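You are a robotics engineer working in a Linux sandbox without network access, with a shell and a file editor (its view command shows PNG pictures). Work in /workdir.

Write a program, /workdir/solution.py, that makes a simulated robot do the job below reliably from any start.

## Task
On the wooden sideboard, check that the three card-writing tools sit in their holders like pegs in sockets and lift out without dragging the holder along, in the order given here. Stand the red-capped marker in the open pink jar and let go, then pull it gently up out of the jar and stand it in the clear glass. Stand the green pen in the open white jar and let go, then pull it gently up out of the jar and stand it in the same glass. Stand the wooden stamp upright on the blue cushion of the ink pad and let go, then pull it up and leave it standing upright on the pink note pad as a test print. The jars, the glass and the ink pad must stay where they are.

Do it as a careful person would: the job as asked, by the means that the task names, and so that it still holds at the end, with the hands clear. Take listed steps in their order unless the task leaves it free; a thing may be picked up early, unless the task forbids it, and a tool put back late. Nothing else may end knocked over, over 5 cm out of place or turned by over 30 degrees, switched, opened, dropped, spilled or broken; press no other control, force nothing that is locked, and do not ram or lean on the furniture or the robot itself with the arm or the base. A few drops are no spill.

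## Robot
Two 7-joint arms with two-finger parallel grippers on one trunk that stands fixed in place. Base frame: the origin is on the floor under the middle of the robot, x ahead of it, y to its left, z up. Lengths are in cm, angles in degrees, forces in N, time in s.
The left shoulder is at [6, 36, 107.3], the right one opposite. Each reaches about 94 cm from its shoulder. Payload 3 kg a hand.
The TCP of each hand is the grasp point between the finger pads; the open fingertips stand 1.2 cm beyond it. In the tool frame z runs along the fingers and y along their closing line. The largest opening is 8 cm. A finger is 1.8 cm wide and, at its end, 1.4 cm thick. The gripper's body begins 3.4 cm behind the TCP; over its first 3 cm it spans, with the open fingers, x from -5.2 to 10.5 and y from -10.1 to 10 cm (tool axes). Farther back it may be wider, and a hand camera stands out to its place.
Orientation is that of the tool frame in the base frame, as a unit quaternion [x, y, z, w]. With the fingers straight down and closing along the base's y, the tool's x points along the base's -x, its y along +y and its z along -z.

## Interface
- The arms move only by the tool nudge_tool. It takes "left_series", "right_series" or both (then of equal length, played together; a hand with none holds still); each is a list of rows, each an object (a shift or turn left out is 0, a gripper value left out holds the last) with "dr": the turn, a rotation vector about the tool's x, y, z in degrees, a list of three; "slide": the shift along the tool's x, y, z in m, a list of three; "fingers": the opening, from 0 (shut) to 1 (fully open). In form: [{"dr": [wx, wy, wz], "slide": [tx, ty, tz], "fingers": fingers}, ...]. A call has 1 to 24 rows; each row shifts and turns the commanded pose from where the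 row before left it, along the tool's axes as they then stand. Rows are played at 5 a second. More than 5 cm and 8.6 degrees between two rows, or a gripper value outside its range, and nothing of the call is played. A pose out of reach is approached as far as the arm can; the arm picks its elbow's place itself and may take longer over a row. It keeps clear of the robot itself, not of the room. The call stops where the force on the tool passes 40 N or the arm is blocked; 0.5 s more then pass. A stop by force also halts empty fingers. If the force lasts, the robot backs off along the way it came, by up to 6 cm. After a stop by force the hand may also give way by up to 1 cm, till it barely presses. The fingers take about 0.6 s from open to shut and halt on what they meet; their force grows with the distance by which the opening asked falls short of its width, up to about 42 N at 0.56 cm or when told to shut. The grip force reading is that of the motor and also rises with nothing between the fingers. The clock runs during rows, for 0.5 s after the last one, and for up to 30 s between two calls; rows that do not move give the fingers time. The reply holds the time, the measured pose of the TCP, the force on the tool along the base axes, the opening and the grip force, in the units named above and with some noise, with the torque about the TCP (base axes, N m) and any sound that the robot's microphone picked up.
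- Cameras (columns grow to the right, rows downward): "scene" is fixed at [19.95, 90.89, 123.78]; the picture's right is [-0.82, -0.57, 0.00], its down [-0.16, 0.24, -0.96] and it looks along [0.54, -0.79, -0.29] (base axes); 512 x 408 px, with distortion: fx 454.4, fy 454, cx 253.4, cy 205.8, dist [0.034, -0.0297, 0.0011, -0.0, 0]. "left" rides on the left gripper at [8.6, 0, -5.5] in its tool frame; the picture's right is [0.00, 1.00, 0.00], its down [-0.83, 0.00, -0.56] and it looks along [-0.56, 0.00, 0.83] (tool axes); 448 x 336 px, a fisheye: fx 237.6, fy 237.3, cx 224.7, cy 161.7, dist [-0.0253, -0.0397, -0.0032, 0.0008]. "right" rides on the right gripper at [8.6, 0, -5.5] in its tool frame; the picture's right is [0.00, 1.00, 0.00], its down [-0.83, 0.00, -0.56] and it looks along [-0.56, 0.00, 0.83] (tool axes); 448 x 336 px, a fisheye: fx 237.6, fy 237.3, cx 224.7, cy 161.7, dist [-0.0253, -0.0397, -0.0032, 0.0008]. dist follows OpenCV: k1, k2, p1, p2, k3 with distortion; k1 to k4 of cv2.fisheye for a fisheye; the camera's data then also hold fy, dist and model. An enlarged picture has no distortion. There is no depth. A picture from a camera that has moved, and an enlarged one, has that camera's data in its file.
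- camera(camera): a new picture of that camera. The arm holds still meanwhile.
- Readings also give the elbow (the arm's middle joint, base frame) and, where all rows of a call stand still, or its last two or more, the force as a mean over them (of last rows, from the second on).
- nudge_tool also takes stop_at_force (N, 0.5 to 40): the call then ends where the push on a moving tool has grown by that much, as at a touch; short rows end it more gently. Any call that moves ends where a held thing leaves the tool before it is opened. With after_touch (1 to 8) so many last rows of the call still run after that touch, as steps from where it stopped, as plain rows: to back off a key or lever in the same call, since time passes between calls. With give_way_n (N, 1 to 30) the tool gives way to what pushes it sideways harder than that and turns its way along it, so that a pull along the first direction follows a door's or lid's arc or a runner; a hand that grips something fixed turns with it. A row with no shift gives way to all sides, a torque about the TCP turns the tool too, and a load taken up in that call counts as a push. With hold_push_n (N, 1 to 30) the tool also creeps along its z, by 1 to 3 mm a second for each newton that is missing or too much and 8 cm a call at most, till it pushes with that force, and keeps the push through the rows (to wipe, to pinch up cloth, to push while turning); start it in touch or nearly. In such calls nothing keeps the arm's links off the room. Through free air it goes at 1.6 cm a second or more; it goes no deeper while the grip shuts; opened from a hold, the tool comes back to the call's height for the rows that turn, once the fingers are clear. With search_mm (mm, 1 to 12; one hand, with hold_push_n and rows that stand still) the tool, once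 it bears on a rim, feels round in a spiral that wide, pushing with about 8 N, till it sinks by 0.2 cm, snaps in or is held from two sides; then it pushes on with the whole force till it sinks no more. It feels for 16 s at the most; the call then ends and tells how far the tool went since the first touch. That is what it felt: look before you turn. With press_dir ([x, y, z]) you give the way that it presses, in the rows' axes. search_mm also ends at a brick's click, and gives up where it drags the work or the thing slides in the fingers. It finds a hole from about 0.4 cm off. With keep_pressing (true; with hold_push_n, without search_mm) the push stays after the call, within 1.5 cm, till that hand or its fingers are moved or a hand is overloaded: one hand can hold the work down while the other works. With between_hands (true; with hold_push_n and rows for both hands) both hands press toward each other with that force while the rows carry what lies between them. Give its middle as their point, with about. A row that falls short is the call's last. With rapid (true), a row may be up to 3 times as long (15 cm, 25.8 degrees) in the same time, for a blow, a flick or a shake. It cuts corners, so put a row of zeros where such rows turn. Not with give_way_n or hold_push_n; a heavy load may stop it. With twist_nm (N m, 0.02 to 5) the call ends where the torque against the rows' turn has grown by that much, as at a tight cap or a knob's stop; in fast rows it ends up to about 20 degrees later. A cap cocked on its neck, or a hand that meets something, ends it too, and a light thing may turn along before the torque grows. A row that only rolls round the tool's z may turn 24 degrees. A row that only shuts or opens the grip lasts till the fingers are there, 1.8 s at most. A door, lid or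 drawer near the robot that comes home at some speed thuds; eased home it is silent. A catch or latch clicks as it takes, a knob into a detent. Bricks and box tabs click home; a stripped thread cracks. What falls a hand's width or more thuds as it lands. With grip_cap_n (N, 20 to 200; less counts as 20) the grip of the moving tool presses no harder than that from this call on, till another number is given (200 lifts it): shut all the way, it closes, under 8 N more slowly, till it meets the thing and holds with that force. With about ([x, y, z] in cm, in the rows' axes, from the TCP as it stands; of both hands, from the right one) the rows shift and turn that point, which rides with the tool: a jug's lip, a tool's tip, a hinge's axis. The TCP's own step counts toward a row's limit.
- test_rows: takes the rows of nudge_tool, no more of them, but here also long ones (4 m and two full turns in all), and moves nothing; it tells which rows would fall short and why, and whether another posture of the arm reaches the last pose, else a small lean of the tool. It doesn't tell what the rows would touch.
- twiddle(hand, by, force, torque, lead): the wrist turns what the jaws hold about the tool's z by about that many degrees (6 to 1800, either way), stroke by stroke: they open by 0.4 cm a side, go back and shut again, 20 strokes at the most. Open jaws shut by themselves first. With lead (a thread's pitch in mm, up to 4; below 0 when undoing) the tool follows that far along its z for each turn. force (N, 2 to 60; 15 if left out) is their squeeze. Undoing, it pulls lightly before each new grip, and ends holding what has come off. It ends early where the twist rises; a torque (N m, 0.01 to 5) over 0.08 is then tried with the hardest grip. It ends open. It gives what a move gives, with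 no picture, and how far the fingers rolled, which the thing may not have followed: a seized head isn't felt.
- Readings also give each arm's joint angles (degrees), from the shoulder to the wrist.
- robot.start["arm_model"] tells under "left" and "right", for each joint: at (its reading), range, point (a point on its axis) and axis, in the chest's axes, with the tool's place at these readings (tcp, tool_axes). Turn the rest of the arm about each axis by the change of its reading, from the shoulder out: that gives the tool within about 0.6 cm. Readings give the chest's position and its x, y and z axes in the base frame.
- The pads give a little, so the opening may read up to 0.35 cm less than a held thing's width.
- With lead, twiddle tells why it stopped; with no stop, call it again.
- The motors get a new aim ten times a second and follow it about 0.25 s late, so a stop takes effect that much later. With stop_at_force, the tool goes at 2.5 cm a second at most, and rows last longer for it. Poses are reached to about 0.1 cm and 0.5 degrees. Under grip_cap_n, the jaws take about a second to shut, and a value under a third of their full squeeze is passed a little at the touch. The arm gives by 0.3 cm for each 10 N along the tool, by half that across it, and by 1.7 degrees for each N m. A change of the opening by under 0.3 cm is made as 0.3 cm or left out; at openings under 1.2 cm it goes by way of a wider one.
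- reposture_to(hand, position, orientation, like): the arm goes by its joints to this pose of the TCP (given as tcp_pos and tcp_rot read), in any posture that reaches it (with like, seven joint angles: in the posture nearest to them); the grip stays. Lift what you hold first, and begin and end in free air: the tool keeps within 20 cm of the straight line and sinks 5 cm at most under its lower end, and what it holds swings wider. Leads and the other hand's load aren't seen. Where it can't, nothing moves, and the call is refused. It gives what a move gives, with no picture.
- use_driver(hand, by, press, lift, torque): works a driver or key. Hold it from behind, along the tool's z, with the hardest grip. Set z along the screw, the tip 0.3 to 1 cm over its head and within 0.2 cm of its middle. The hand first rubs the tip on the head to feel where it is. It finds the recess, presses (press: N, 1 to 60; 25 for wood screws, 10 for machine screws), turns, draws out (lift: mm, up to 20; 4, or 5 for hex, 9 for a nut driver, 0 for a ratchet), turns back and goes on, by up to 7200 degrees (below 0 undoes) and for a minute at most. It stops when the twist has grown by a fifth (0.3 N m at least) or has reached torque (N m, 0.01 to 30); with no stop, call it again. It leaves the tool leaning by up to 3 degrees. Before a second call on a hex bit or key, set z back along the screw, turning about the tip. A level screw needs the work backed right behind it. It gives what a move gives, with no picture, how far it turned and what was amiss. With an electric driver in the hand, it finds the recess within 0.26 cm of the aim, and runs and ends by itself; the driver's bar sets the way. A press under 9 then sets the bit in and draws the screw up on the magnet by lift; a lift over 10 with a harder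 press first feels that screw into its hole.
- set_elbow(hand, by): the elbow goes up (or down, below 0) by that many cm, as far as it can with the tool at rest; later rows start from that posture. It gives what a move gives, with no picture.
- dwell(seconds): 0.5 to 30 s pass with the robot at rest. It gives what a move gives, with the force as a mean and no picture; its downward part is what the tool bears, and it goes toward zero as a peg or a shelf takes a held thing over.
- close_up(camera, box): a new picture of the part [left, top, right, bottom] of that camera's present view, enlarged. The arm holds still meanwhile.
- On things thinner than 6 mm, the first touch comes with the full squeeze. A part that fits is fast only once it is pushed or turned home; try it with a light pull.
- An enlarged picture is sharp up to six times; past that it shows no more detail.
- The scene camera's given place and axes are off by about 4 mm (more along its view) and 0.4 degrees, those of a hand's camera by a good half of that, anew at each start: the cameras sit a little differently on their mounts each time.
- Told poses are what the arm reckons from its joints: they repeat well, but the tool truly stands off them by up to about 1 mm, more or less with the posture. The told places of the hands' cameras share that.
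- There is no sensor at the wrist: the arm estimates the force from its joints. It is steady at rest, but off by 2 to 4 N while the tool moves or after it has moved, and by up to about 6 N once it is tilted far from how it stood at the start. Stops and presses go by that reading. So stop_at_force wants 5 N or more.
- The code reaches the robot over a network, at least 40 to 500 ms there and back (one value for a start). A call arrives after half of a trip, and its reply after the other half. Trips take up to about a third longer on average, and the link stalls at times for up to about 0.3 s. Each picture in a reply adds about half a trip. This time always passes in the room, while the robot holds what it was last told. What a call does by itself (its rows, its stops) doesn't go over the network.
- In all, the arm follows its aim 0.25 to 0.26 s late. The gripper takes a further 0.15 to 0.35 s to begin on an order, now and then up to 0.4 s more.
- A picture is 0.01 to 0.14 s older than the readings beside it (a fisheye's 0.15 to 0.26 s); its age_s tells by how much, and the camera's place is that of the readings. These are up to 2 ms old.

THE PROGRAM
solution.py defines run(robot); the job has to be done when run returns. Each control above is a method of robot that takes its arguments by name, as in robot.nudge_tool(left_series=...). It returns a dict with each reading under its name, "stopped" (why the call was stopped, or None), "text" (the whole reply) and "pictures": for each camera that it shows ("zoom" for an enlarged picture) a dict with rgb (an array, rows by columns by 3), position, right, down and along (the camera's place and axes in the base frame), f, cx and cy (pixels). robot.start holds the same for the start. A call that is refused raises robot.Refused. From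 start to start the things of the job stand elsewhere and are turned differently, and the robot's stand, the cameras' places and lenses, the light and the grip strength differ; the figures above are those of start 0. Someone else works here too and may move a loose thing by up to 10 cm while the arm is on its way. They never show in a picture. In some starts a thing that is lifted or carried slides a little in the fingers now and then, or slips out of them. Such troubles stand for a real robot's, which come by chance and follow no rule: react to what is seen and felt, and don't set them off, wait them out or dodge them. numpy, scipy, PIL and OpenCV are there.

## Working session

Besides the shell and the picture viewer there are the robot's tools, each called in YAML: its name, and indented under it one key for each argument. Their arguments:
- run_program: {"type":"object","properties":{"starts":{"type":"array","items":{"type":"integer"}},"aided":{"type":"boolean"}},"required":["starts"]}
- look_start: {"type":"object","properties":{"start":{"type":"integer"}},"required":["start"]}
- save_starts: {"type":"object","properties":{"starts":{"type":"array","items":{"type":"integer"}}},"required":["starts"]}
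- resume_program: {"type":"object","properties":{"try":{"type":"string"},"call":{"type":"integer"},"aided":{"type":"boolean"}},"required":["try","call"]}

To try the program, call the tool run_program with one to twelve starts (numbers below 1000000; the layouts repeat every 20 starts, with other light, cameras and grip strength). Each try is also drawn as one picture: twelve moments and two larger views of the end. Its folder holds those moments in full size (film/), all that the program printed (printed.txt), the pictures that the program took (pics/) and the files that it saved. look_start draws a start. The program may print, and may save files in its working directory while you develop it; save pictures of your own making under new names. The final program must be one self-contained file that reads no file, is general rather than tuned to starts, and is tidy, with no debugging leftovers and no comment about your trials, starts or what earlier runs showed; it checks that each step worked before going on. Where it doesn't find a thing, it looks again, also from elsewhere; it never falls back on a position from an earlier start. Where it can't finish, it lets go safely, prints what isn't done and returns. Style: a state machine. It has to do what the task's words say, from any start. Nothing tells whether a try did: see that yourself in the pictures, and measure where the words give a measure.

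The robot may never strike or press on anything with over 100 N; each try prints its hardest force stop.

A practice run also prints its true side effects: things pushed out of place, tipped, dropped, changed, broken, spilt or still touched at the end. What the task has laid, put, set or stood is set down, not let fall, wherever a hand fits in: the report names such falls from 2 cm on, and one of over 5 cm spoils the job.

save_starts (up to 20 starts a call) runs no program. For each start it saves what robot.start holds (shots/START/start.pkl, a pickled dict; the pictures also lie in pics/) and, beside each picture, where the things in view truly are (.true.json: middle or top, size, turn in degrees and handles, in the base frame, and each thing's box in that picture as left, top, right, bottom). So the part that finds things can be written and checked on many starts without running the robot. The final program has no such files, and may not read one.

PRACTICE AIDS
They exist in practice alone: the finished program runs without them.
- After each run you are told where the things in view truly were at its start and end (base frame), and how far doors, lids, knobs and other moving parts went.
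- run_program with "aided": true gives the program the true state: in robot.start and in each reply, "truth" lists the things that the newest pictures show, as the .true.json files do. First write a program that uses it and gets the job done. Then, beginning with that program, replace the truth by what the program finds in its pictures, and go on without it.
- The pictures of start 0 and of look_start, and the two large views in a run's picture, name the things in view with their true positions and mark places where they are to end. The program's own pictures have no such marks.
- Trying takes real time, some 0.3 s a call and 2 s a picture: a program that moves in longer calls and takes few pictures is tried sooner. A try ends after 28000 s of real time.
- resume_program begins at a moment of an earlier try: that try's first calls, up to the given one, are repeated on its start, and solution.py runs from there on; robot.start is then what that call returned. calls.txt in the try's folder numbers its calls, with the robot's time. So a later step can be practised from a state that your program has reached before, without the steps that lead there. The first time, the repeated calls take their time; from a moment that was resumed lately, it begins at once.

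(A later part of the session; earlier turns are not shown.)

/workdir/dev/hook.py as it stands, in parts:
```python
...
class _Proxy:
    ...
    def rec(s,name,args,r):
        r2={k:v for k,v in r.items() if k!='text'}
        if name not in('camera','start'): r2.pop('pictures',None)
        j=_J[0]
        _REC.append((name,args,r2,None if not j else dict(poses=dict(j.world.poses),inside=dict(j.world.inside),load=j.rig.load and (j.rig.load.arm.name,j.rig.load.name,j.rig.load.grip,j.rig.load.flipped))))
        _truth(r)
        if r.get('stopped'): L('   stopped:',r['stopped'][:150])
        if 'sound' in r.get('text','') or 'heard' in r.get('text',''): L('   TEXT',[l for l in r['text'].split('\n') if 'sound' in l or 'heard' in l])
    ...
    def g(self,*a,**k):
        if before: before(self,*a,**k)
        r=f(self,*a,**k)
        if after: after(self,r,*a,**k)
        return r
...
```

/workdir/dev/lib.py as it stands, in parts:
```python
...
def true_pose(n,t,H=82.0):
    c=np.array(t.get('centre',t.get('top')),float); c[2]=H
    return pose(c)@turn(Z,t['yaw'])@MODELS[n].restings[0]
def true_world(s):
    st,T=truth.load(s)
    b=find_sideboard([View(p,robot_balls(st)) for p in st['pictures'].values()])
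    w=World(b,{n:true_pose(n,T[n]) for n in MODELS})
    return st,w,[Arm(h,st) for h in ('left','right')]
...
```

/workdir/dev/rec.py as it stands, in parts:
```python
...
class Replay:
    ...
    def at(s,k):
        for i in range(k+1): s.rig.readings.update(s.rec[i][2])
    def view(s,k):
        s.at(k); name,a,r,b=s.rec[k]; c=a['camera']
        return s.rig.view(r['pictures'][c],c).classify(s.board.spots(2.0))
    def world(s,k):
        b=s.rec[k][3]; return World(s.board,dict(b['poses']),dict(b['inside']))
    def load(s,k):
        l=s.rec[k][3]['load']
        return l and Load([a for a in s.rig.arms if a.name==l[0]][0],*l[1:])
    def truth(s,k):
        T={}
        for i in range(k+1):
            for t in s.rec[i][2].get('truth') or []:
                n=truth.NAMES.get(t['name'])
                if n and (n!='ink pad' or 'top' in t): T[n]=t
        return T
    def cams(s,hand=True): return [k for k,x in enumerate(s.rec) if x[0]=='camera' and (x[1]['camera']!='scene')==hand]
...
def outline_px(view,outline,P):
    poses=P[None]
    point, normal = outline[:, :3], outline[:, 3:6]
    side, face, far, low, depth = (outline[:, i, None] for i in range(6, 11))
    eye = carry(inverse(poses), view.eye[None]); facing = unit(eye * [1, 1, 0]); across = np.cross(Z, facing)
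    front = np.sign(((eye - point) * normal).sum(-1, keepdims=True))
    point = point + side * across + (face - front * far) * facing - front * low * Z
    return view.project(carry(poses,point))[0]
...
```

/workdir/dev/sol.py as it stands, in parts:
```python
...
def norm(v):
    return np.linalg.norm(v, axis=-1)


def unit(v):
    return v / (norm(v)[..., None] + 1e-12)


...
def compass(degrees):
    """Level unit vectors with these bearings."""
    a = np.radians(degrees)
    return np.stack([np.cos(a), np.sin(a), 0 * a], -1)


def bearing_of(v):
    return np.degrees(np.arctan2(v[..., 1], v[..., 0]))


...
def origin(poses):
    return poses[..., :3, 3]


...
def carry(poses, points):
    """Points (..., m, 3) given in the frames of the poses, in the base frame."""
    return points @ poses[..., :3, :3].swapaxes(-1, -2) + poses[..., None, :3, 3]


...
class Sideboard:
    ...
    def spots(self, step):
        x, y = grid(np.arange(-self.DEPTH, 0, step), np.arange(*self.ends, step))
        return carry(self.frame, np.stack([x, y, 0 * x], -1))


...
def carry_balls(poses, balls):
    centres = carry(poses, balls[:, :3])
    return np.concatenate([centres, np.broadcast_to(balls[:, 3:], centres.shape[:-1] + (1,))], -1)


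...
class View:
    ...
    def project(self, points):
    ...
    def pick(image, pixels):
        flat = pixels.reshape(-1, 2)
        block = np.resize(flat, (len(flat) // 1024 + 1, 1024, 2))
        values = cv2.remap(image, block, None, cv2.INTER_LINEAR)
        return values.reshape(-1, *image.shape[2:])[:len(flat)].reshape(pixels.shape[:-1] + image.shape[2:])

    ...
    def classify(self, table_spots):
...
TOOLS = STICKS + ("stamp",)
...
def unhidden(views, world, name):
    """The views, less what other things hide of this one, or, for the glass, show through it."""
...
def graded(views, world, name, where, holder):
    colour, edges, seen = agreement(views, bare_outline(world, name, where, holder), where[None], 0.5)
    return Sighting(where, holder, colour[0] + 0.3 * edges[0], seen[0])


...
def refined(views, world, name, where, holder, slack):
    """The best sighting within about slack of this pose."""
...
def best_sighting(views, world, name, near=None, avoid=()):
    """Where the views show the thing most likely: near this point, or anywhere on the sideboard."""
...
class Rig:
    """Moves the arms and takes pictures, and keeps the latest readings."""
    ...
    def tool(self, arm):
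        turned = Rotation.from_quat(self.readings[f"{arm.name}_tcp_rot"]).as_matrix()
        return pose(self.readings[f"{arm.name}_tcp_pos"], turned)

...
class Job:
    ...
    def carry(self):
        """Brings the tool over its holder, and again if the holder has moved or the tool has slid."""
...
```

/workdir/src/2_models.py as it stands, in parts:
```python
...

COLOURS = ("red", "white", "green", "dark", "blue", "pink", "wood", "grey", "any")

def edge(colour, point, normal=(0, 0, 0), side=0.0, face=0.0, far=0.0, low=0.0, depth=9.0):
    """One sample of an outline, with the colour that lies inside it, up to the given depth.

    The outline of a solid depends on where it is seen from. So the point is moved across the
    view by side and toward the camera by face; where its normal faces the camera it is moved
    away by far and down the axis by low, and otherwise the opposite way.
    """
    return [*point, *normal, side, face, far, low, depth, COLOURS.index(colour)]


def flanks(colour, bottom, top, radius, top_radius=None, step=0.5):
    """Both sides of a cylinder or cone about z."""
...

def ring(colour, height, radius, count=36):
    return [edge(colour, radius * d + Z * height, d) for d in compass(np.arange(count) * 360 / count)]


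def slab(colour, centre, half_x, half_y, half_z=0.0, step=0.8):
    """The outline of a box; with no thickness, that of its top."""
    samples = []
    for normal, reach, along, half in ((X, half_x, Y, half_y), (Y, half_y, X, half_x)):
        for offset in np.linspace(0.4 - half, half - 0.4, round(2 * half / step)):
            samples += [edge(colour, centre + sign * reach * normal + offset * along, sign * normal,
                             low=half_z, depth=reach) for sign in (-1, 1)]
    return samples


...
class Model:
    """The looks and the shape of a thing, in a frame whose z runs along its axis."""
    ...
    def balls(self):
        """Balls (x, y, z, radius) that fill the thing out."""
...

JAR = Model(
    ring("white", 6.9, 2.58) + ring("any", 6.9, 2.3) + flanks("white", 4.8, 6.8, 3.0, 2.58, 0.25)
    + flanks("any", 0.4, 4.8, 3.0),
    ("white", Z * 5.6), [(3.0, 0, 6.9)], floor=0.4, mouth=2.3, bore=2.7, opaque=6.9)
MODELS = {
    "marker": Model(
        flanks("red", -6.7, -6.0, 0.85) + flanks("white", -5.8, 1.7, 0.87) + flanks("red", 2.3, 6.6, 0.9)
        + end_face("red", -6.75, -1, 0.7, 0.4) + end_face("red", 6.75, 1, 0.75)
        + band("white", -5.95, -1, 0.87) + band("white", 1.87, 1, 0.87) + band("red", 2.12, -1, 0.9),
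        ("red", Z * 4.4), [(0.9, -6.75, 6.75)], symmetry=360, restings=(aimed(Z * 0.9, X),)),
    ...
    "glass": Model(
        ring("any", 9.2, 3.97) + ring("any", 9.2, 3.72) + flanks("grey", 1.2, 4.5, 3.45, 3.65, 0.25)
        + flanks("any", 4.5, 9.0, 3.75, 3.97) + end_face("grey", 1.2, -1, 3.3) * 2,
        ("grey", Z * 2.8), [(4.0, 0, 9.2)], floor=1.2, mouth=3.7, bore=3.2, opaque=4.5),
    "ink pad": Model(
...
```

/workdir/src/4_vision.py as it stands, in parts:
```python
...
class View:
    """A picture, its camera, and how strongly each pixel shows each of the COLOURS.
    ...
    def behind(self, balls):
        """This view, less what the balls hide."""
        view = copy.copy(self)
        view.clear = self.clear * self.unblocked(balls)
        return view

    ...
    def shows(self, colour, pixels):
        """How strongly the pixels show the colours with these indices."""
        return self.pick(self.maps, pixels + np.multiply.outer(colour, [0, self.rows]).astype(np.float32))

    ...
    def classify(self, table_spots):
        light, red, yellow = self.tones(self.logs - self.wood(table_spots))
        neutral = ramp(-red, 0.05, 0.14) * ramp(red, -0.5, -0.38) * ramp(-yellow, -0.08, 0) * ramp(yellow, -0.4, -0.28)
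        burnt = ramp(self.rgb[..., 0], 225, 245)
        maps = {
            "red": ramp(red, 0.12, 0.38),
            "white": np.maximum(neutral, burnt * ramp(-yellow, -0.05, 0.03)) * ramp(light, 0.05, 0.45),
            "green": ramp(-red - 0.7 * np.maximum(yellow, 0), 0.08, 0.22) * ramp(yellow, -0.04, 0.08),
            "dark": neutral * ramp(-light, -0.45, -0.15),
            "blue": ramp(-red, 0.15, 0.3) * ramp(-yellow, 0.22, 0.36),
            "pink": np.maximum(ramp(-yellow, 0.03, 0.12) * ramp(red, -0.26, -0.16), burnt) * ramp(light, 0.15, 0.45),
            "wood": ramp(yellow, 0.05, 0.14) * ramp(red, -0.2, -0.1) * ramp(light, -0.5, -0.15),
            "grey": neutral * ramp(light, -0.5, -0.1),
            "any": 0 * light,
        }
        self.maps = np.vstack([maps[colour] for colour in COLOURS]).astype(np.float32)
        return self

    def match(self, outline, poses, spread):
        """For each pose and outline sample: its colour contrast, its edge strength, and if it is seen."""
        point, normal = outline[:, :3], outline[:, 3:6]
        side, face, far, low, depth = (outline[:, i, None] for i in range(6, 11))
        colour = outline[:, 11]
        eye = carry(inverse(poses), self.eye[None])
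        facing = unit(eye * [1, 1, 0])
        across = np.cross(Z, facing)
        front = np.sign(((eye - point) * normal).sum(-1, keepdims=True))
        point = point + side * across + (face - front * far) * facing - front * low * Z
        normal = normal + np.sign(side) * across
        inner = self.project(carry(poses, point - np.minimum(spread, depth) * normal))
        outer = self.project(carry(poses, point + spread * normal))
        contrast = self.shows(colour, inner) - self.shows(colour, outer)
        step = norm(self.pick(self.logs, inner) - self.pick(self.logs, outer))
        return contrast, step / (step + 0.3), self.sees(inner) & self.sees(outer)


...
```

View /workdir/dev/t.png

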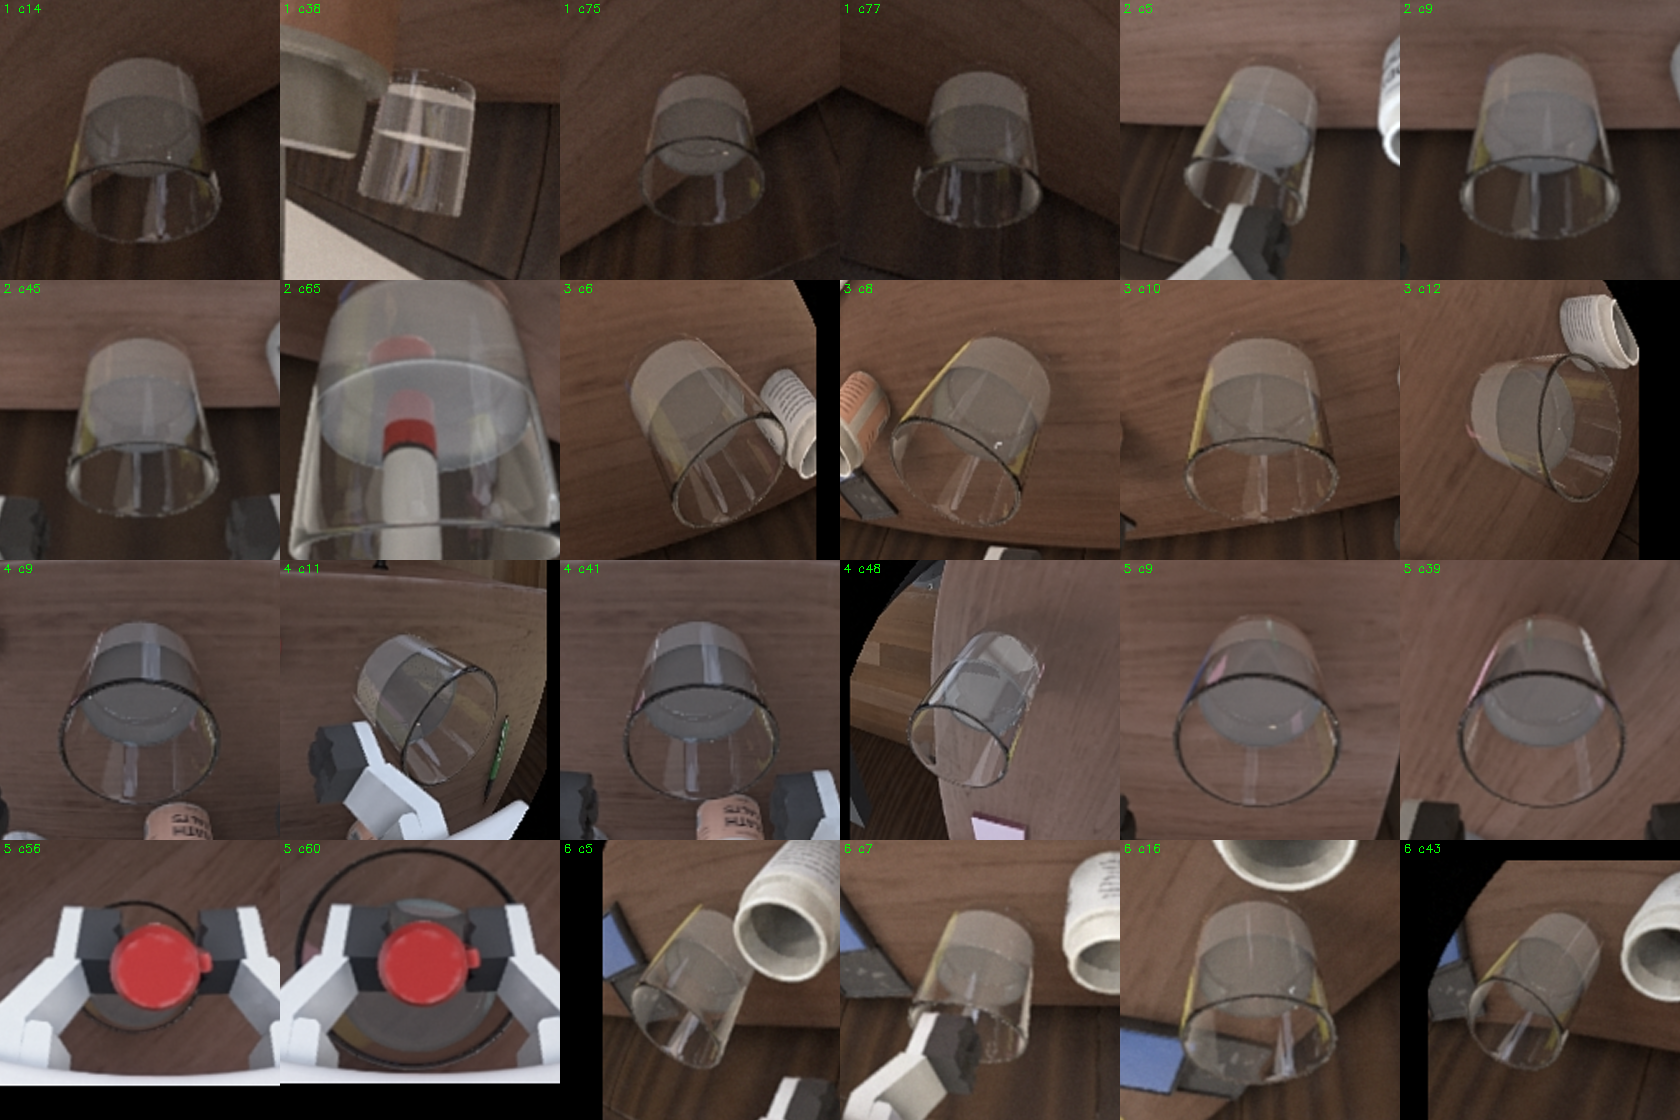

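```bash
cd /workdir/dev && cat > j3.py <<'EOF'
from rec import *
# radial profiles of the water body and the rim, against truth
acc={}
for run in ('008_start1','008_start2','008_start3','008_start4','008_start5','008_start6'):
    R=Replay(run); got=0
    for k in R.cams():
        T=R.truth(k); P=true_pose('glass',T['glass']); R.at(k)
        r=R.rec[k][2]; c=R.rec[k][1]['camera']; v=R.rig.view(r['pictures'][c],c)
        px=v.project(origin(P)+4*Z); off=v.eye-origin(P)
        if 20<norm(off)<33 and 100<px[0]<350 and 70<px[1]<260 and got<3 and k<50 and off[2]>12:
            got+=1; v.classify(R.board.spots(2.0)); b=bearing_of(off)
            def best(colour,angles,rs,zs,ridge=False):
                out=[]
                for rr in rs:
                    for z in zs:
                        d=compass(b+angles)
                        if ridge:
                            L=lambda q:v.pick(v.logs,v.project(origin(P)+q*d+z*Z)).mean()
                            s=(L(rr-.35)+L(rr+.35))/2-L(rr)
                        else:
                            L=lambda q:v.pick(v.logs[...,0]-v.logs[...,2],v.project(origin(P)+q*d+z*Z)).mean()
                            s=L(rr+.15)-L(rr-.15)
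                        out.append((s,rr,z))
                return np.round(max(out),2)
            print(run[-1],k,'zen %d'%np.degrees(np.arccos(unit(off)[2])),'near bottom',best('grey',np.linspace(-75,75,31),np.arange(2.8,3.9,.05),np.arange(0,2,.1)),'far top',best('grey',np.linspace(100,260,31),np.arange(3,4,.05),np.arange(3.5,6,.1)),'rim',best('',np.linspace(-180,180,61),np.arange(3.5,4.2,.03),np.arange(8.7,9.7,.05),True), {x:T['glass'][x] for x in T['glass'] if x not in('name','box','centre')} if got==1 else '')
EOF
OMP_NUM_THREADS=1 python3 j3.py
```

```text
1 14 zen 41 near bottom [0.2  3.65 1.3 ] far top [0.12 3.35 4.8 ] rim [0.12 4.16 9.35] {'size': [8.0, 7.8, 9.2], 'yaw': -132.0, 'tilt': 0, 'foot_top_z': [82.0, 91.2]}
2 5 zen 48 near bottom [0.11 3.6  1.  ] far top [0.08 3.05 4.9 ] rim [0.06 4.19 9.2 ] {'size': [8.0, 7.8, 9.2], 'yaw': 179.0, 'tilt': 0, 'foot_top_z': [82.0, 91.2]}
2 9 zen 41 near bottom [0.11 3.75 1.1 ] far top [0.15 3.4  4.5 ] rim [0.18 4.19 9.05] 
2 45 zen 42 near bottom [0.12 3.65 1.1 ] far top [0.12 3.35 4.7 ] rim [0.14 4.19 9.2 ] 
3 10 zen 40 near bottom [0.16 3.65 1.2 ] far top [0.13 3.4  4.6 ] rim [0.17 4.19 9.3 ] {'size': [8.0, 7.8, 9.2], 'yaw': 51.0, 'tilt': 0, 'foot_top_z': [82.0, 91.2]}
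3 43 zen 40 near bottom [0.14 3.5  1.1 ] far top [0.09 3.45 4.5 ] rim [0.24 3.98 9.15] 
4 9 zen 27 near bottom [0.16 3.55 0.8 ] far top [0.17 3.5  4.5 ] rim [0.33 3.95 9.  ] {'size': [8.0, 7.8, 9.2], 'yaw': 5.0, 'tilt': 0, 'foot_top_z': [82.0, 91.2]}
4 41 zen 29 near bottom [0.15 3.55 0.7 ] far top [0.16 3.45 4.5 ] rim [0.3  3.95 8.9 ] 
5 9 zen 26 near bottom [0.12 3.85 1.8 ] far top [0.17 3.6  4.3 ] rim [0.36 3.95 8.95] {'size': [8.0, 7.8, 9.2], 'yaw': -16.0, 'tilt': 0, 'foot_top_z': [82.0, 91.2]}
5 39 zen 25 near bottom [0.12 3.7  1.2 ] far top [0.17 3.3  4.6 ] rim [0.3  3.98 8.9 ] 
6 7 zen 49 near bottom [0.14 3.55 1.  ] far top [0.06 3.25 4.6 ] rim [0.03 4.19 9.25] {'size': [8.0, 7.8, 9.2], 'yaw': 166.0, 'tilt': 0, 'foot_top_z': [82.0, 91.2]}
6 16 zen 39 near bottom [0.11 3.45 1.1 ] far top [0.11 3.   5.1 ] rim [0.17 4.1  9.3 ] 
6 49 zen 38 near bottom [0.12 3.35 1.  ] far top [0.12 3.   5.2 ] rim [0.17 4.13 9.4 ] 
```

```bash
cd /workdir && cp -r src /tmp/src_008 && python3 - <<'EOF'
import re
p='src/2_models.py'; s=open(p).read()
s=s.replace('"wood", "grey", "any")','"wood", "grey", "light", "shade", "any")')
s=s.replace('''    away by far and down the axis by low, and otherwise the opposite way.
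''','''    away by far and down the axis by low, and otherwise the opposite way. With no normal it
    faces the way it was moved, or inward where its depth is below zero.
''')
old=s[s.index('def ring('):s.index('def slab(')]
new='''def arc(colour, height, radius, first, last, depth=2.0):
    """A part of a circle about z, between two angles from the way to the camera."""
    directions = compass(np.arange(first, last + 1, 12))
    return [edge(colour, Z * height, side=radius * y, face=radius * x, depth=depth) for x, y, _ in directions]


def rim(colour, height, radius, width, first=-174, last=174):
    """A thin line round z that stands out against both of its sides."""
    return [sample for half in (width / 2, -width / 2) for sample in arc(colour, height, radius + half, first, last, half)]


'''
s=s.replace(old,new)
old=s[s.index('JAR = Model('):s.index('    ("white", Z * 5.6)')]
s=s.replace(old,'''JAR = Model(
    arc("white", 6.9, 2.58, 96, 264) + rim("light", 6.9, 2.44, 0.28) + flanks("white", 4.6, 5.6, 3.0, step=0.2)
    + flanks("any", 0.4, 4.6, 3.0) + arc("any", 0.1, 2.9, -72, 72),
''')
old=s[s.index('        ring("any", 9.2'):s.index('        ("grey", Z * 2.8)')]
s=s.replace(old,'''        rim("shade", 9.1, 3.9, 0.3, -84, 84) + rim("any", 9.1, 3.9, 0.3, 96, 264) + flanks("grey", 1.2, 4.5, 3.5, 3.6)
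        + arc("grey", 1.1, 3.55, -72, 72) + arc("grey", 4.55, 3.42, 108, 252) + flanks("any", 4.5, 9.0, 3.8, 4.0, 0.9),
''')
open(p,'w').write(s)
p='src/4_vision.py'; s=open(p).read()
s=s.replace('''            "any": 0 * light,''','''            "light": 2 * light,
            "shade": -2 * light,
            "any": 0 * light,''')
old=s[s.index('        point = point + side * across'):s.index('        step = norm(self.pick(self.logs, inner)')]
s=s.replace(old,'''        radial = side * across + face * facing
        point = point + radial - front * (far * facing + low * Z)
        normal = np.where(normal.any(-1, keepdims=True), normal, np.sign(depth) * unit(radial))
        inner = self.project(carry(poses, point - np.minimum(spread, np.abs(depth)) * normal))
        outer = self.project(carry(poses, point + spread * normal))
        contrast = np.clip(self.shows(colour, inner) - self.shows(colour, outer), -1, 1)
''')
open(p,'w').write(s)
EOF
cd dev && cat > cupset.py <<'EOF'
# small crops are not needed: store (picture, clear mask, eye) for views of the cups with their true poses
from rec import *
out=[]
for run in ('007_start0','008_start1','008_start2','008_start3','008_start4','008_start5','008_start6'):
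    R=Replay(run); seen=[]
    for k in R.cams()+R.cams(False)[::6]:
        R.at(k); r=R.rec[k][2]; c=R.rec[k][1]['camera']; T=R.truth(k); v=R.rig.view(r['pictures'][c],c)
        if c!='scene' and any(norm(v.eye-e)<4 for e in seen): continue
        seen.append(v.eye)
        ld=R.load(k)
        if ld: v=v.behind(carry_balls(R.rig.tool(ld.arm),ld.balls()))
        w=R.world(k)
        for n in MODELS:
            if n in T and n in w.poses and n not in TOOLS: w.poses[n]=true_pose(n,T[n])
        out.append((f'{run[-1]}c{k}',v.picture,v.clear>0,v.eye,w,T))
for s in range(0,60,2):
    st,w,arms=true_world(s); _,T=truth.load(s)
    class Rb: start=st; Refused=Exception
    rig=Rig(Rb); w.inside={n:None for n in w.poses}
    for c,p in st['pictures'].items():
        v=rig.view(p,c); out.append((f's{s}{c[0]}',p,v.clear>0,v.eye,w,T))
pickle.dump(out,open('views.pkl','wb')); print(len(out))
EOF
export OMP_NUM_THREADS=1; python3 cupset.py; ls -la views.pkl
cat > j4.py <<'EOF'
import sys
if len(sys.argv)>2:
    import glob; open('/tmp/oldsol.py','w').write(''.join(open(f).read() for f in sorted(glob.glob(sys.argv[2]+'/*.py')))); sys.path.insert(0,'/tmp')
    from oldsol import *
    import pickle,types; sys.modules['sol']=sys.modules['oldsol']
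else:
    from rec import *
names=sys.argv[1].split(',')
V=pickle.load(open('views.pkl','rb')); res={}
for tag,p,clear,eye,w,T in V:
    v=None
    for n in names:
        if n not in w.poses: continue
        if v is None:
            v=View(p,np.zeros((0,4))); v.eye=eye; v.clear=clear.astype(np.float32); v.classify(w.board.spots(2.0))
        P=w.poses[n]; vs=unhidden([v],w,n); g=graded(vs,w,n,P,None)
        d=norm(eye-origin(P))
        if g.seen<0.7 or d/p['f']>0.27: continue
        s=best_sighting(vs,w,n,origin(P)); s=refined(vs,w,n,s.pose,None,0.3)
        e=norm(origin(s.pose)-origin(P)); zen=np.degrees(np.arccos(unit(eye-origin(P))[2]))
        cls='scene' if p.get('model')!='fisheye' else 'near' if d<35 and zen<56 else 'far' if zen<56 else 'flat'
        res.setdefault((n,cls),[]).append((e,s.score,g.score,tag))
for k in sorted(res):
    r=res[k]; e=np.array([x[0] for x in r]); sc=np.array([x[1] for x in r])
    print(k,len(r),'err med %.2f p90 %.2f  >1: %d'%(np.median(e),np.percentile(e,90),(e>1).sum()),'score p10 %.2f med %.2f'%(np.percentile(sc,10),np.median(sc)),[(x[3],round(float(x[0]),1),round(float(x[1]),2),round(float(x[2]),2)) for x in r if x[0]>(0.7 if k[1]=='near' else 1.5)][:7])
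EOF
(time python3 j4.py "pink jar,white jar,glass" /tmp/src_008 > /tmp/old.txt) 2>&1 | grep real & python3 j4.py "pink jar,white jar,glass" > /tmp/new.txt; wait; cat /tmp/old.txt; echo; cat /tmp/new.txt
```

```text
404
-rw-r--r-- 1 agent agent 258980218 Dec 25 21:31 views.pkl
real	3m38.440s
('glass', 'far') 31 err med 0.47 p90 1.35  >1: 5 score p10 0.90 med 1.09 [('4c36', 1.6, 0.64, 0.34), ('6c254', 16.4, 0.91, 0.76), ('s24l', 1.5, 0.76, 0.58)]
('glass', 'flat') 17 err med 1.43 p90 7.72  >1: 13 score p10 0.78 med 1.01 [('0c5', 1.9, 1.01, 1.04), ('0c52', 2.2, 1.01, 0.93), ('0c194', 4.0, 0.98, 0.6), ('1c155', 2.1, 1.07, 0.94), ('1c272', 1.9, 0.78, 0.72), ('6c12', 15.7, 0.78, 0.32), ('6c54', 13.3, 0.47, 0.15)]
('glass', 'near') 65 err med 0.63 p90 4.33  >1: 24 score p10 0.63 med 1.01 [('0c9', 1.0, 0.9, 1.03), ('0c58', 1.8, 1.02, 0.81), ('0c68', 1.2, 1.04, 0.6), ('0c74', 0.8, 1.17, 0.98), ('0c76', 1.4, 1.02, 0.99), ('1c82', 4.7, 0.74, 0.92), ('1c196', 1.0, 1.13, 1.16)]
('glass', 'scene') 40 err med 0.85 p90 3.28  >1: 14 score p10 0.89 med 1.15 [('1c25', 4.9, 1.2, 0.79), ('1c112', 3.8, 1.16, 0.67), ('1c197', 3.0, 1.2, 0.72), ('s2s', 1.6, 0.91, 0.24), ('s30s', 1.6, 1.09, 0.29), ('s32s', 8.6, 0.72, 0.23), ('s38s', 2.7, 1.2, 0.6)]
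('pink jar', 'far') 62 err med 0.40 p90 2.80  >1: 18 score p10 0.71 med 0.85 [('0c198', 15.6, 0.87, 0.76), ('1c50', 3.2, 0.56, 0.54), ('1c64', 13.8, 0.71, 0.54), ('1c72', 18.3, 0.76, 0.63), ('1c126', 1.7, 0.77, 0.65), ('1c129', 2.5, 0.76, 0.76), ('2c127', 2.2, 0.69, 0.66)]
('pink jar', 'flat') 20 err med 0.43 p90 3.77  >1: 5 score p10 0.62 med 0.81 [('1c337', 3.8, 0.77, 0.81), ('3c8', 3.8, 0.64, 0.72), ('3c151', 2.7, 0.64, 0.6), ('3c166', 4.8, 0.5, 0.31)]
('pink jar', 'near') 51 err med 1.34 p90 13.19  >1: 27 score p10 0.68 med 0.81 [('0c74', 13.5, 0.88, 0.77), ('0c80', 11.6, 0.85, 0.68), ('0c196', 9.8, 0.85, 0.77), ('1c5', 12.1, 0.75, 0.72), ('1c7', 1.3, 0.83, 0.72), ('1c9', 13.2, 0.72, 0.55), ('1c11', 14.2, 0.72, 0.57)]
('pink jar', 'scene') 57 err med 1.24 p90 2.62  >1: 35 score p10 0.68 med 0.88 [('1c25', 2.4, 0.92, 0.46), ('1c112', 2.3, 0.88, 0.6), ('1c197', 2.2, 0.96, 0.53), ('1c273', 15.5, 1.02, 0.53), ('1c343', 2.2, 0.98, 0.53), ('1c372', 2.2, 0.98, 0.53), ('1c391', 2.2, 0.98, 0.53)]
('white jar', 'far') 61 err med 0.38 p90 4.87  >1: 8 score p10 0.75 med 0.88 [('2c125', 5.0, 0.72, 0.61), ('2c257', 5.1, 0.75, 0.7), ('4c36', 4.8, 0.62, 0.63), ('6c45', 11.9, 0.67, 0.46), ('6c81', 13.2, 0.85, 0.69), ('6c227', 15.4, 0.82, 0.47), ('6c254', 15.4, 0.77, 0.49)]
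('white jar', 'flat') 27 err med 0.44 p90 2.94  >1: 9 score p10 0.47 med 0.91 [('1c261', 4.3, 0.76, 0.75), ('1c342', 128.7, 0.0, 0.06), ('3c126', 4.9, 0.71, 0.59), ('4c162', 1.9, 0.85, 0.68), ('4c165', 2.0, 0.85, 0.67)]
('white jar', 'near') 70 err med 0.55 p90 4.81  >1: 34 score p10 0.67 med 0.81 [('0c99', 11.4, 0.35, 0.26), ('0c105', 2.3, 0.76, 0.58), ('0c108', 3.9, 0.97, 0.77), ('0c113', 1.3, 0.88, 0.52), ('1c9', 13.2, 0.71, 0.75), ('1c29', 4.5, 0.83, 0.86), ('1c44', 3.4, 0.82, 0.81)]
('white jar', 'scene') 57 err med 1.46 p90 5.57  >1: 42 score p10 0.64 med 0.86 [('1c25', 2.3, 1.01, 0.5), ('1c112', 2.3, 1.01, 0.5), ('1c197', 2.3, 1.02, 0.5), ('1c273', 2.2, 1.02, 0.51), ('1c343', 2.1, 1.02, 0.5), ('1c372', 2.1, 1.02, 0.5), ('1c391', 2.2, 1.02, 0.5)]

('glass', 'far') 32 err med 0.27 p90 0.46  >1: 2 score p10 0.43 med 0.67 [('6c131', 2.9, 0.41, 0.49), ('6c254', 14.9, 0.56, 0.83)]
('glass', 'flat') 16 err med 0.57 p90 9.95  >1: 6 score p10 0.26 med 0.41 [('1c9', 6.7, 0.22, 0.39), ('1c38', 2.4, 0.36, 0.17), ('1c272', 5.6, 0.21, 0.45), ('6c12', 13.4, 0.3, 0.05), ('6c45', 13.2, 0.48, 0.32)]
('glass', 'near') 64 err med 0.26 p90 1.59  >1: 10 score p10 0.42 med 0.69 [('0c68', 1.3, 0.41, 0.37), ('0c74', 1.7, 0.36, 0.51), ('1c201', 4.5, 0.46, 0.46), ('1c207', 0.9, 0.39, 0.56), ('2c65', 0.7, 0.57, 0.32), ('2c251', 2.6, 0.33, 0.31), ('6c73', 1.2, 0.53, 0.29)]
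('glass', 'scene') 40 err med 0.96 p90 2.57  >1: 18 score p10 0.40 med 0.49 [('1c25', 2.3, 0.36, 0.32), ('1c112', 2.6, 0.51, 0.3), ('1c197', 2.7, 0.44, 0.31), ('s10s', 1.6, 0.42, 0.2), ('s32s', 16.6, 0.28, 0.07), ('s38s', 2.5, 0.42, 0.26), ('s46s', 3.8, 0.38, 0.23)]
('pink jar', 'far') 63 err med 0.29 p90 0.54  >1: 1 score p10 0.75 med 0.91 [('2c127', 1.9, 0.52, 0.93)]
('pink jar', 'flat') 20 err med 0.29 p90 0.86  >1: 2 score p10 0.45 med 0.69 [('3c166', 4.3, 0.31, 0.33)]
('pink jar', 'near') 53 err med 0.24 p90 0.43  >1: 1 score p10 0.87 med 1.03 [('1c226', 14.7, 0.39, 1.16)]
('pink jar', 'scene') 57 err med 1.03 p90 2.47  >1: 29 score p10 0.68 med 0.80 [('1c25', 2.4, 0.84, 0.2), ('1c112', 2.4, 0.78, 0.31), ('1c197', 2.5, 0.93, 0.22), ('1c273', 2.5, 0.93, 0.22), ('1c343', 2.5, 0.93, 0.22), ('1c372', 2.5, 0.93, 0.23), ('1c391', 2.5, 0.93, 0.22)]
('white jar', 'far') 61 err med 0.30 p90 0.63  >1: 0 score p10 0.81 med 0.92 []
('white jar', 'flat') 26 err med 0.42 p90 1.63  >1: 7 score p10 0.47 med 0.76 [('1c342', 128.7, 0.0, 0.07), ('1c352', 1.6, 0.19, 0.19), ('4c162', 1.6, 0.49, 0.42), ('4c165', 1.6, 0.52, 0.43)]
('white jar', 'near') 71 err med 0.25 p90 0.48  >1: 5 score p10 0.88 med 1.07 [('2c159', 4.5, 0.38, 0.79), ('3c94', 5.8, 0.3, 0.72), ('3c100', 1.5, 0.65, 0.98), ('4c119', 3.1, 0.39, 0.9), ('4c129', 2.0, 0.66, 0.98)]
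('white jar', 'scene') 57 err med 1.21 p90 2.57  >1: 33 score p10 0.56 med 0.82 [('1c25', 2.6, 0.84, 0.26), ('1c112', 2.6, 0.83, 0.26), ('1c197', 2.6, 0.84, 0.25), ('1c273', 2.5, 0.83, 0.25), ('1c343', 2.5, 0.83, 0.25), ('1c372', 2.5, 0.83, 0.25), ('1c391', 2.5, 0.83, 0.24)]
```

```bash
cd /workdir && dev/lg 008_start1 25 72 150 | grep -v "note \(ink\|note\|stamp\|pen\)"; echo ......; dev/lg 008_start6 125 160 150| grep -v "note \(ink\|note\|stamp\)"
```

```text
 66.4 c25 note pink jar score 0.92 seen 0.9 blur inf err [-1.9 1.4 0. ]
 66.4 c25 CARRY ('marker', 'pink jar') cpu 21
 75.8 c29 note pink jar score 0.70 seen 1.0 blur inf err [-0. 0.1 0. ]
 75.8 c29 note pink jar score 0.69 seen 1.0 blur 34 err [-0. 0.1 0. ]
 75.8 c29 measured pink jar True
 82.7 c33 in hand w 1.56 before err [-0.2 0.3 0. ] yaw 179/-162 slope -78/90 | after err [-0.2 0.5 0.1] yaw -179/-162 slope -79/90 score 0.88 s4.4 b63
 82.7 c34 place 0.0 pink jar SET_DOWN
 82.7 c34 SET_DOWN ('marker', 'pink jar') cpu 24
 91.4 c37 stopped: row 7 (left hand): the force on the tool changed by as much as was asked
 97.1 c40 seated err [-0.1 0.4 0.1] yaw -179/-164 slope -78/90 vs seat [0.1 0. 0.4] [82.5, 96.1]
 97.1 c40 LET_GO ('marker', 'pink jar') cpu 24
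 100.1 c41 note marker in pink jar score 0.00 seen 0.0 blur inf err [-0.9 0.2 0.3] yaw -179/-163 slope -78/90
 100.1 c42 TRUTH marker moved 1.5 [75.9 37.4 89.1] -> [75.3 38.8 89. ] yaw -163.0 -126.0 tilt 104
 104.3 c42 CHECK ('marker', 'pink jar') cpu 24
 106.5 c44 note marker in white jar score 0.91 seen 1.0 blur inf err [10.7 12.4 -0.2] yaw -4/-126 slope -65/104
 115.0 c47 note marker in white jar score 0.44 seen 2.0 blur inf err [10.7 12.3 -0.1] yaw 2/-126 slope -72/104
 128.8 c52 note marker in white jar score 0.42 seen 2.0 blur inf err [10.3 11.8 0.2] yaw 158/-126 slope -80/104
 128.8 c52 note marker in white jar score 0.43 seen 2.0 blur 34 err [10.3 11.8 0.2] yaw 159/-126 slope -80/104
 128.8 c52 measured marker True
 128.8 c52 CHOOSE ('marker', 'pink jar') cpu 28
 128.8 c52 pick left s4.7 b-45 cost 1.0 open 5.0 flip 1
 128.8 c52 APPROACH ('marker', 'pink jar') cpu 29
 134.3 c55 note marker in white jar score 0.43 seen 3.0 blur 20 err [10.8 12.2 0.1] yaw 137/-126 slope -82/104
 134.3 c55 GRASP ('marker', 'pink jar') cpu 29
 144.5 c58 !!! SETBACK GRASP the fingers closed to 0.0 cm, which isn't the marker
 144.5 c58 RECOVER ('marker', 'pink jar') cpu 29
 151.2 c60 CHOOSE ('marker', 'pink jar') cpu 29
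 153.6 c62 note pink jar score 0.63 seen 1.0 blur inf err [1.3 0.5 0. ]
 153.6 c62 note pink jar score 0.63 seen 1.0 blur 34 err [1.3 0.5 0. ]
 153.6 c62 measured pink jar True
 158.6 c64 note pink jar score 0.71 seen 1.0 blur inf err [12.7 -5.6 0. ]
 158.6 c64 note marker in white jar score 0.70 seen 1.0 blur inf err [11.4 12.2 -0.2] yaw -19/-126 slope -73/104
 173.5 c70 measured marker False
 177.4 c72 note pink jar score 0.76 seen 1.0 blur inf err [15.6 -9.6 0. ]
......
 227.4 c125 note pen in white jar score 0.00 seen 0.0 blur inf err [ 0.5 -0.4 0.6] yaw -29/-28 slope -76/70
 227.4 c126 TRUTH pen moved 0.7 [86.1 27.6 89.1] -> [86. 27.6 88.4] yaw -28.0 -30.0 tilt 58
 231.2 c126 CHECK ('pen', 'white jar') cpu 45
 233.4 c128 note pen in white jar score 1.08 seen 1.0 blur inf err [-0. -1.2 0. ] yaw 26/-30 slope -57/58
 238.9 c131 note pen in white jar score 1.12 seen 2.0 blur inf err [-0.1 -0.4 -0. ] yaw -31/-30 slope -56/58
 238.9 c131 note pen in white jar score 1.15 seen 2.0 blur 34 err [ 0. -0.3 -0.2] yaw -33/-30 slope -56/58
 238.9 c131 measured pen True
 238.9 c131 CHOOSE ('pen', 'white jar') cpu 48
 243.2 c133 note glass score 0.70 seen 0.3 blur inf err [ 5.7 -2.5 0. ]
 247.7 c135 note glass score 0.93 seen 1.6 blur inf err [-0.2 -0.3 0. ]
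 252.6 c137 note pen in white jar score 0.81 seen 1.0 blur inf err [-0.6 -0.4 0.5] yaw -142/-30 slope 65/58
 252.6 c137 note glass score 0.95 seen 1.5 blur inf err [ 0. -0.4 0. ]
 252.6 c137 note glass score 0.94 seen 1.5 blur 34 err [ 0. -0.4 0. ]
 252.6 c137 measured glass True
 252.6 c137 pick left s4.8 b-30 cost 1.2 open 4.2 flip 0
 252.6 c137 APPROACH ('pen', 'glass') cpu 53
 260.3 c142 note white jar score 0.96 seen 0.8 blur 30 err [-0.1 -0.3 0. ]
 260.3 c142 note pen in white jar score 0.49 seen 3.0 blur 20 err [-0.7 -0.8 0.4] yaw -157/-30 slope 69/58
 260.3 c142 GRASP ('pen', 'glass') cpu 54
 269.0 c145 !!! SETBACK GRASP the fingers closed to 0.0 cm, which isn't the pen
 269.0 c145 RECOVER ('pen', 'glass') cpu 54
 274.6 c147 CHOOSE ('pen', 'glass') cpu 54
 280.9 c151 note pen in white jar score 1.19 seen 1.0 blur inf err [-0.3 0.2 0.1] yaw -13/-32 slope -59/58
 280.9 c151 note glass score 1.08 seen 0.7 blur inf err [-0.4 -0.3 0. ]
 280.9 c151 note glass score 1.08 seen 0.7 blur 34 err [-0.4 -0.3 0. ]
 280.9 c151 measured glass True
 284.0 c153 note pen in white jar score 1.09 seen 1.0 blur inf err [-0.2 -1.2 -0.2] yaw 21/-32 slope -56/58
 290.2 c156 note pen in white jar score 1.09 seen 2.0 blur inf err [-0.3 -0.6 -0. ] yaw -36/-32 slope -55/58
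 290.2 c156 note pen in white jar score 1.09 seen 2.0 blur 34 err [-0.3 -0.6 -0. ] yaw -37/-32 slope -55/58
 290.2 c156 measured pen True
 290.2 c156 pick left s4.8 b-30 cost 0.2 open 4.2 flip 1
 290.2 c156 APPROACH ('pen', 'glass') cpu 61
```

```bash
cd /workdir && dev/lg 008_start1 296 400 150 | grep -v "note \(ink\|note\|glass\|pen\|pink\|white\|marker\)" | head -90
```

```text
 695.1 c298 note stamp score 0.62 seen 1.0 blur inf err [ 1.8 0.3 -1.5] dyaw -66 tilt 110/0
 700.2 c300 note stamp score 1.01 seen 2.0 blur inf err [ 0. -0.1 0. ] dyaw 1 tilt 0/0
 700.2 c300 note stamp score 1.01 seen 2.0 blur 34 err [ 0. -0.1 0. ] dyaw 1 tilt 0/0
 700.2 c300 measured stamp True
 700.2 c300 pick right s6.3 b25 cost 0.1 open 6.0 flip 0
 700.2 c300 APPROACH ('stamp', 'ink pad') cpu 95
 710.3 c304 note stamp score 1.03 seen 1.0 blur 20 err [-0. 0.1 0.1] dyaw 0 tilt 0/0
 710.3 c304 GRASP ('stamp', 'ink pad') cpu 96
 720.4 c307 width 2.75 plan err [-0. 0.1 -0.1] dyaw 0 tilt 0/0
 720.4 c307 LIFT ('stamp', 'ink pad') cpu 96
 725.4 c309 in hand w 2.75 before err [-0. 0.1 -0. ] dyaw 0 tilt 0/0 | after err [-0.1 0.6 -0.2] dyaw 0 tilt 1/0 score 1.00 s6.5 b27
 725.4 c310 CARRY ('stamp', 'ink pad') cpu 96
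 729.5 c312 stopped: stopped (right hand): the held thing left the tool
 731.9 c312 !!! SETBACK CARRY the right arm was stopped on its way (stopped (right hand): the held thing left the tool
 731.9 c312 RECOVER ('stamp', 'ink pad') cpu 97
 731.9 c312 note stamp score 0.00 seen 0.0 blur inf err [19.8 -4. 1.8] dyaw 13 tilt 0/96
 731.9 c313 TRUTH stamp moved 2.5 [65. 1.6 84.1] -> [63.1 3.2 83.6] yaw 167.0 150.0 tilt 95
 734.3 c313 CHOOSE ('stamp', 'ink pad') cpu 97
 740.3 c316 measured ink pad True
 752.2 c321 measured stamp False
 755.7 c324 note stamp score 0.51 seen 2.0 blur inf err [1.1 2.4 0.7] dyaw -4 tilt 110/95
 760.8 c326 note stamp score 0.82 seen 1.0 blur inf err [1.5 1.6 0.7] dyaw -1 tilt 110/95
 760.8 c326 note stamp score 0.82 seen 1.0 blur 34 err [1.5 1.6 0.7] dyaw -1 tilt 110/95
 760.8 c326 measured stamp True
 760.8 c326 pick right s5.8 b60 cost 1.9 open 6.0 flip 0
 760.8 c326 APPROACH ('stamp', 'ink pad') cpu 101
 769.5 c331 note stamp score 0.67 seen 1.0 blur 20 err [1.9 2. 0.7] dyaw 1 tilt 110/95
 769.5 c331 GRASP ('stamp', 'ink pad') cpu 102
 776.9 c334 TRUTH stamp moved 0.3 [63. 3.2 83.6] -> [63.1 3.2 83.9] yaw 149.0 150.0 tilt 102
 779.9 c334 width 2.04 plan err [2. 1.8 0.6] dyaw 2 tilt 111/102
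 779.9 c334 LIFT ('stamp', 'ink pad') cpu 102
 785.9 c337 in hand w 2.04 before err [2. 1.7 0.6] dyaw 2 tilt 110/103 | after err [ 3. 1.5 -0.1] dyaw -26 tilt 101/103 score 0.56 s4.9 b50
 785.9 c338 CARRY ('stamp', 'ink pad') cpu 103
 795.6 c342 in hand w 2.04 before err [-2.8 -0.1 1.8] dyaw 2 tilt 0/88 | after err [-2.9 0.3 0.9] dyaw 2 tilt 7/88 score 0.18 s6.0 b42
 795.6 c343 place 1.8 ink pad CARRY
 795.6 c343 CARRY ('stamp', 'ink pad') cpu 105
 803.1 c347 in hand w 2.04 before err [-2.9 0.2 0.7] dyaw 27 tilt 0/87 | after err [-2.9 0.5 -0.2] dyaw 29 tilt 4/87 score 0.19 s7.1 b39
 803.1 c348 place 0.9 ink pad CARRY
 803.1 c348 CARRY ('stamp', 'ink pad') cpu 106
 810.0 c352 in hand w 2.04 before err [-2.9 0.6 -0.3] dyaw -87 tilt 0/87 | after err [-3. 1.5 0.1] dyaw -85 tilt 6/87 score 0.33 s7.0 b32
 810.0 c353 place 0.6 ink pad CARRY
 810.0 c353 CARRY ('stamp', 'ink pad') cpu 107
 816.7 c357 in hand w 2.04 before err [-2.8 1.7 -0. ] dyaw -18 tilt 0/88 | after err [-3. 2.8 -0.4] dyaw -16 tilt 7/88 score 0.81 s7.8 b24
 816.7 c358 place 0.7 ink pad CARRY
 816.7 c358 CARRY ('stamp', 'ink pad') cpu 108
 823.1 c362 in hand w 2.04 before err [-2.6 3.2 -0.9] dyaw -9 tilt 0/88 | after err [-2.5 3.2 -0.9] dyaw -10 tilt 1/88 score 0.90 s7.8 b23
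 823.1 c363 place 1.6 ink pad SET_DOWN
 823.1 c363 SET_DOWN ('stamp', 'ink pad') cpu 109
 838.6 c369 !!! SETBACK SET_DOWN the stamp didn't come to rest where it should (-1.3 cm short, touch: False)
 838.6 c369 RECOVER ('stamp', 'ink pad') cpu 109
 842.4 c371 in hand w 2.04 before err [-2.6 3.1 -0.9] dyaw -5 tilt 0/90 | after err [-2.6 3. -0.9] dyaw -4 tilt 1/90 score 0.90 s7.9 b21
 842.4 c372 CARRY ('stamp', 'ink pad') cpu 110
 842.4 c372 !!! SETBACK CARRY reposture_to was refused: it found no way there; nothing moved
 842.4 c372 RECOVER ('stamp', 'ink pad') cpu 110
 846.4 c374 in hand w 2.04 before err [-2.6 3. -0.9] dyaw -4 tilt 2/90 | after err [-2.6 2.9 -0.8] dyaw -4 tilt 1/90 score 0.86 s7.8 b21
 846.4 c375 CARRY ('stamp', 'ink pad') cpu 111
 846.4 c375 !!! SETBACK CARRY reposture_to was refused: it found no way there; nothing moved
 846.4 c375 RECOVER ('stamp', 'ink pad') cpu 111
 851.3 c377 in hand w 2.04 before err [-2.7 2.9 -0.9] dyaw -4 tilt 1/90 | after err [-2.7 2.9 -0.8] dyaw -4 tilt 1/90 score 0.87 s7.8 b21
 851.3 c378 CARRY ('stamp', 'ink pad') cpu 112
 851.3 c378 !!! SETBACK CARRY reposture_to was refused: it found no way there; nothing moved
 851.3 c378 RECOVER ('stamp', 'ink pad') cpu 112
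 855.6 c380 in hand w 2.04 before err [-2.6 2.9 -0.8] dyaw -6 tilt 1/89 | after err [-2.6 3. -0.9] dyaw -5 tilt 1/89 score 0.88 s7.9 b21
 855.6 c381 CARRY ('stamp', 'ink pad') cpu 113
 855.6 c381 !!! SETBACK CARRY reposture_to was refused: it found no way there; nothing moved
 855.6 c381 RECOVER ('stamp', 'ink pad') cpu 113
 859.9 c383 in hand w 2.04 before err [-2.6 3. -0.9] dyaw -5 tilt 1/90 | after err [-2.6 3. -0.9] dyaw -4 tilt 1/90 score 0.90 s7.9 b21
 859.9 c384 CARRY ('stamp', 'ink pad') cpu 114
 866.9 c387 in hand w 2.04 before err [-2.6 3. -0.9] dyaw 0 tilt 0/91 | after err [-2.6 3. -1. ] dyaw -1 tilt 0/91 score 0.84 s7.9 b21
 866.9 c388 place 0.9 None CARRY
 866.9 c388 CARRY ('stamp', 'ink pad') cpu 115
 870.6 c390 in hand w 2.04 before err [-2.6 3. -1.1] dyaw -3 tilt 0/90 | after err [-2.5 3. -1.1] dyaw -3 tilt 0/90 score 0.85 s7.9 b21
 870.6 c391 place 0.9 None CARRY
 870.6 c391 CARRY ('stamp', 'ink pad') cpu 116
 874.9 c393 in hand w 2.04 before err [-2.5 3. -1.1] dyaw -5 tilt 0/90 | after err [-2.6 3. -1.1] dyaw -4 tilt 0/90 score 0.89 s7.9 b21
 874.9 c394 place 0.9 None CARRY
 874.9 c394 CARRY ('stamp', 'ink pad') cpu 117
 879.0 c396 in hand w 2.04 before err [-2.5 3. -1. ] dyaw -5 tilt 0/90 | after err [-2.5 2.9 -1. ] dyaw -5 tilt 0/90 score 0.88 s7.8 b21
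 879.0 c397 place 0.9 None CARRY
 879.0 c397 CARRY ('stamp', 'ink pad') cpu 119
 883.4 c399 in hand w 2.04 before err [-2.6 2.9 -0.9] dyaw -4 tilt 0/90 | after err [-2.6 2.9 -1. ] dyaw -3 tilt 0/90 score 0.89 s7.9 b21
 883.4 c400 place 0.9 None CARRY
 883.4 c400 CARRY ('stamp', 'ink pad') cpu 121
```

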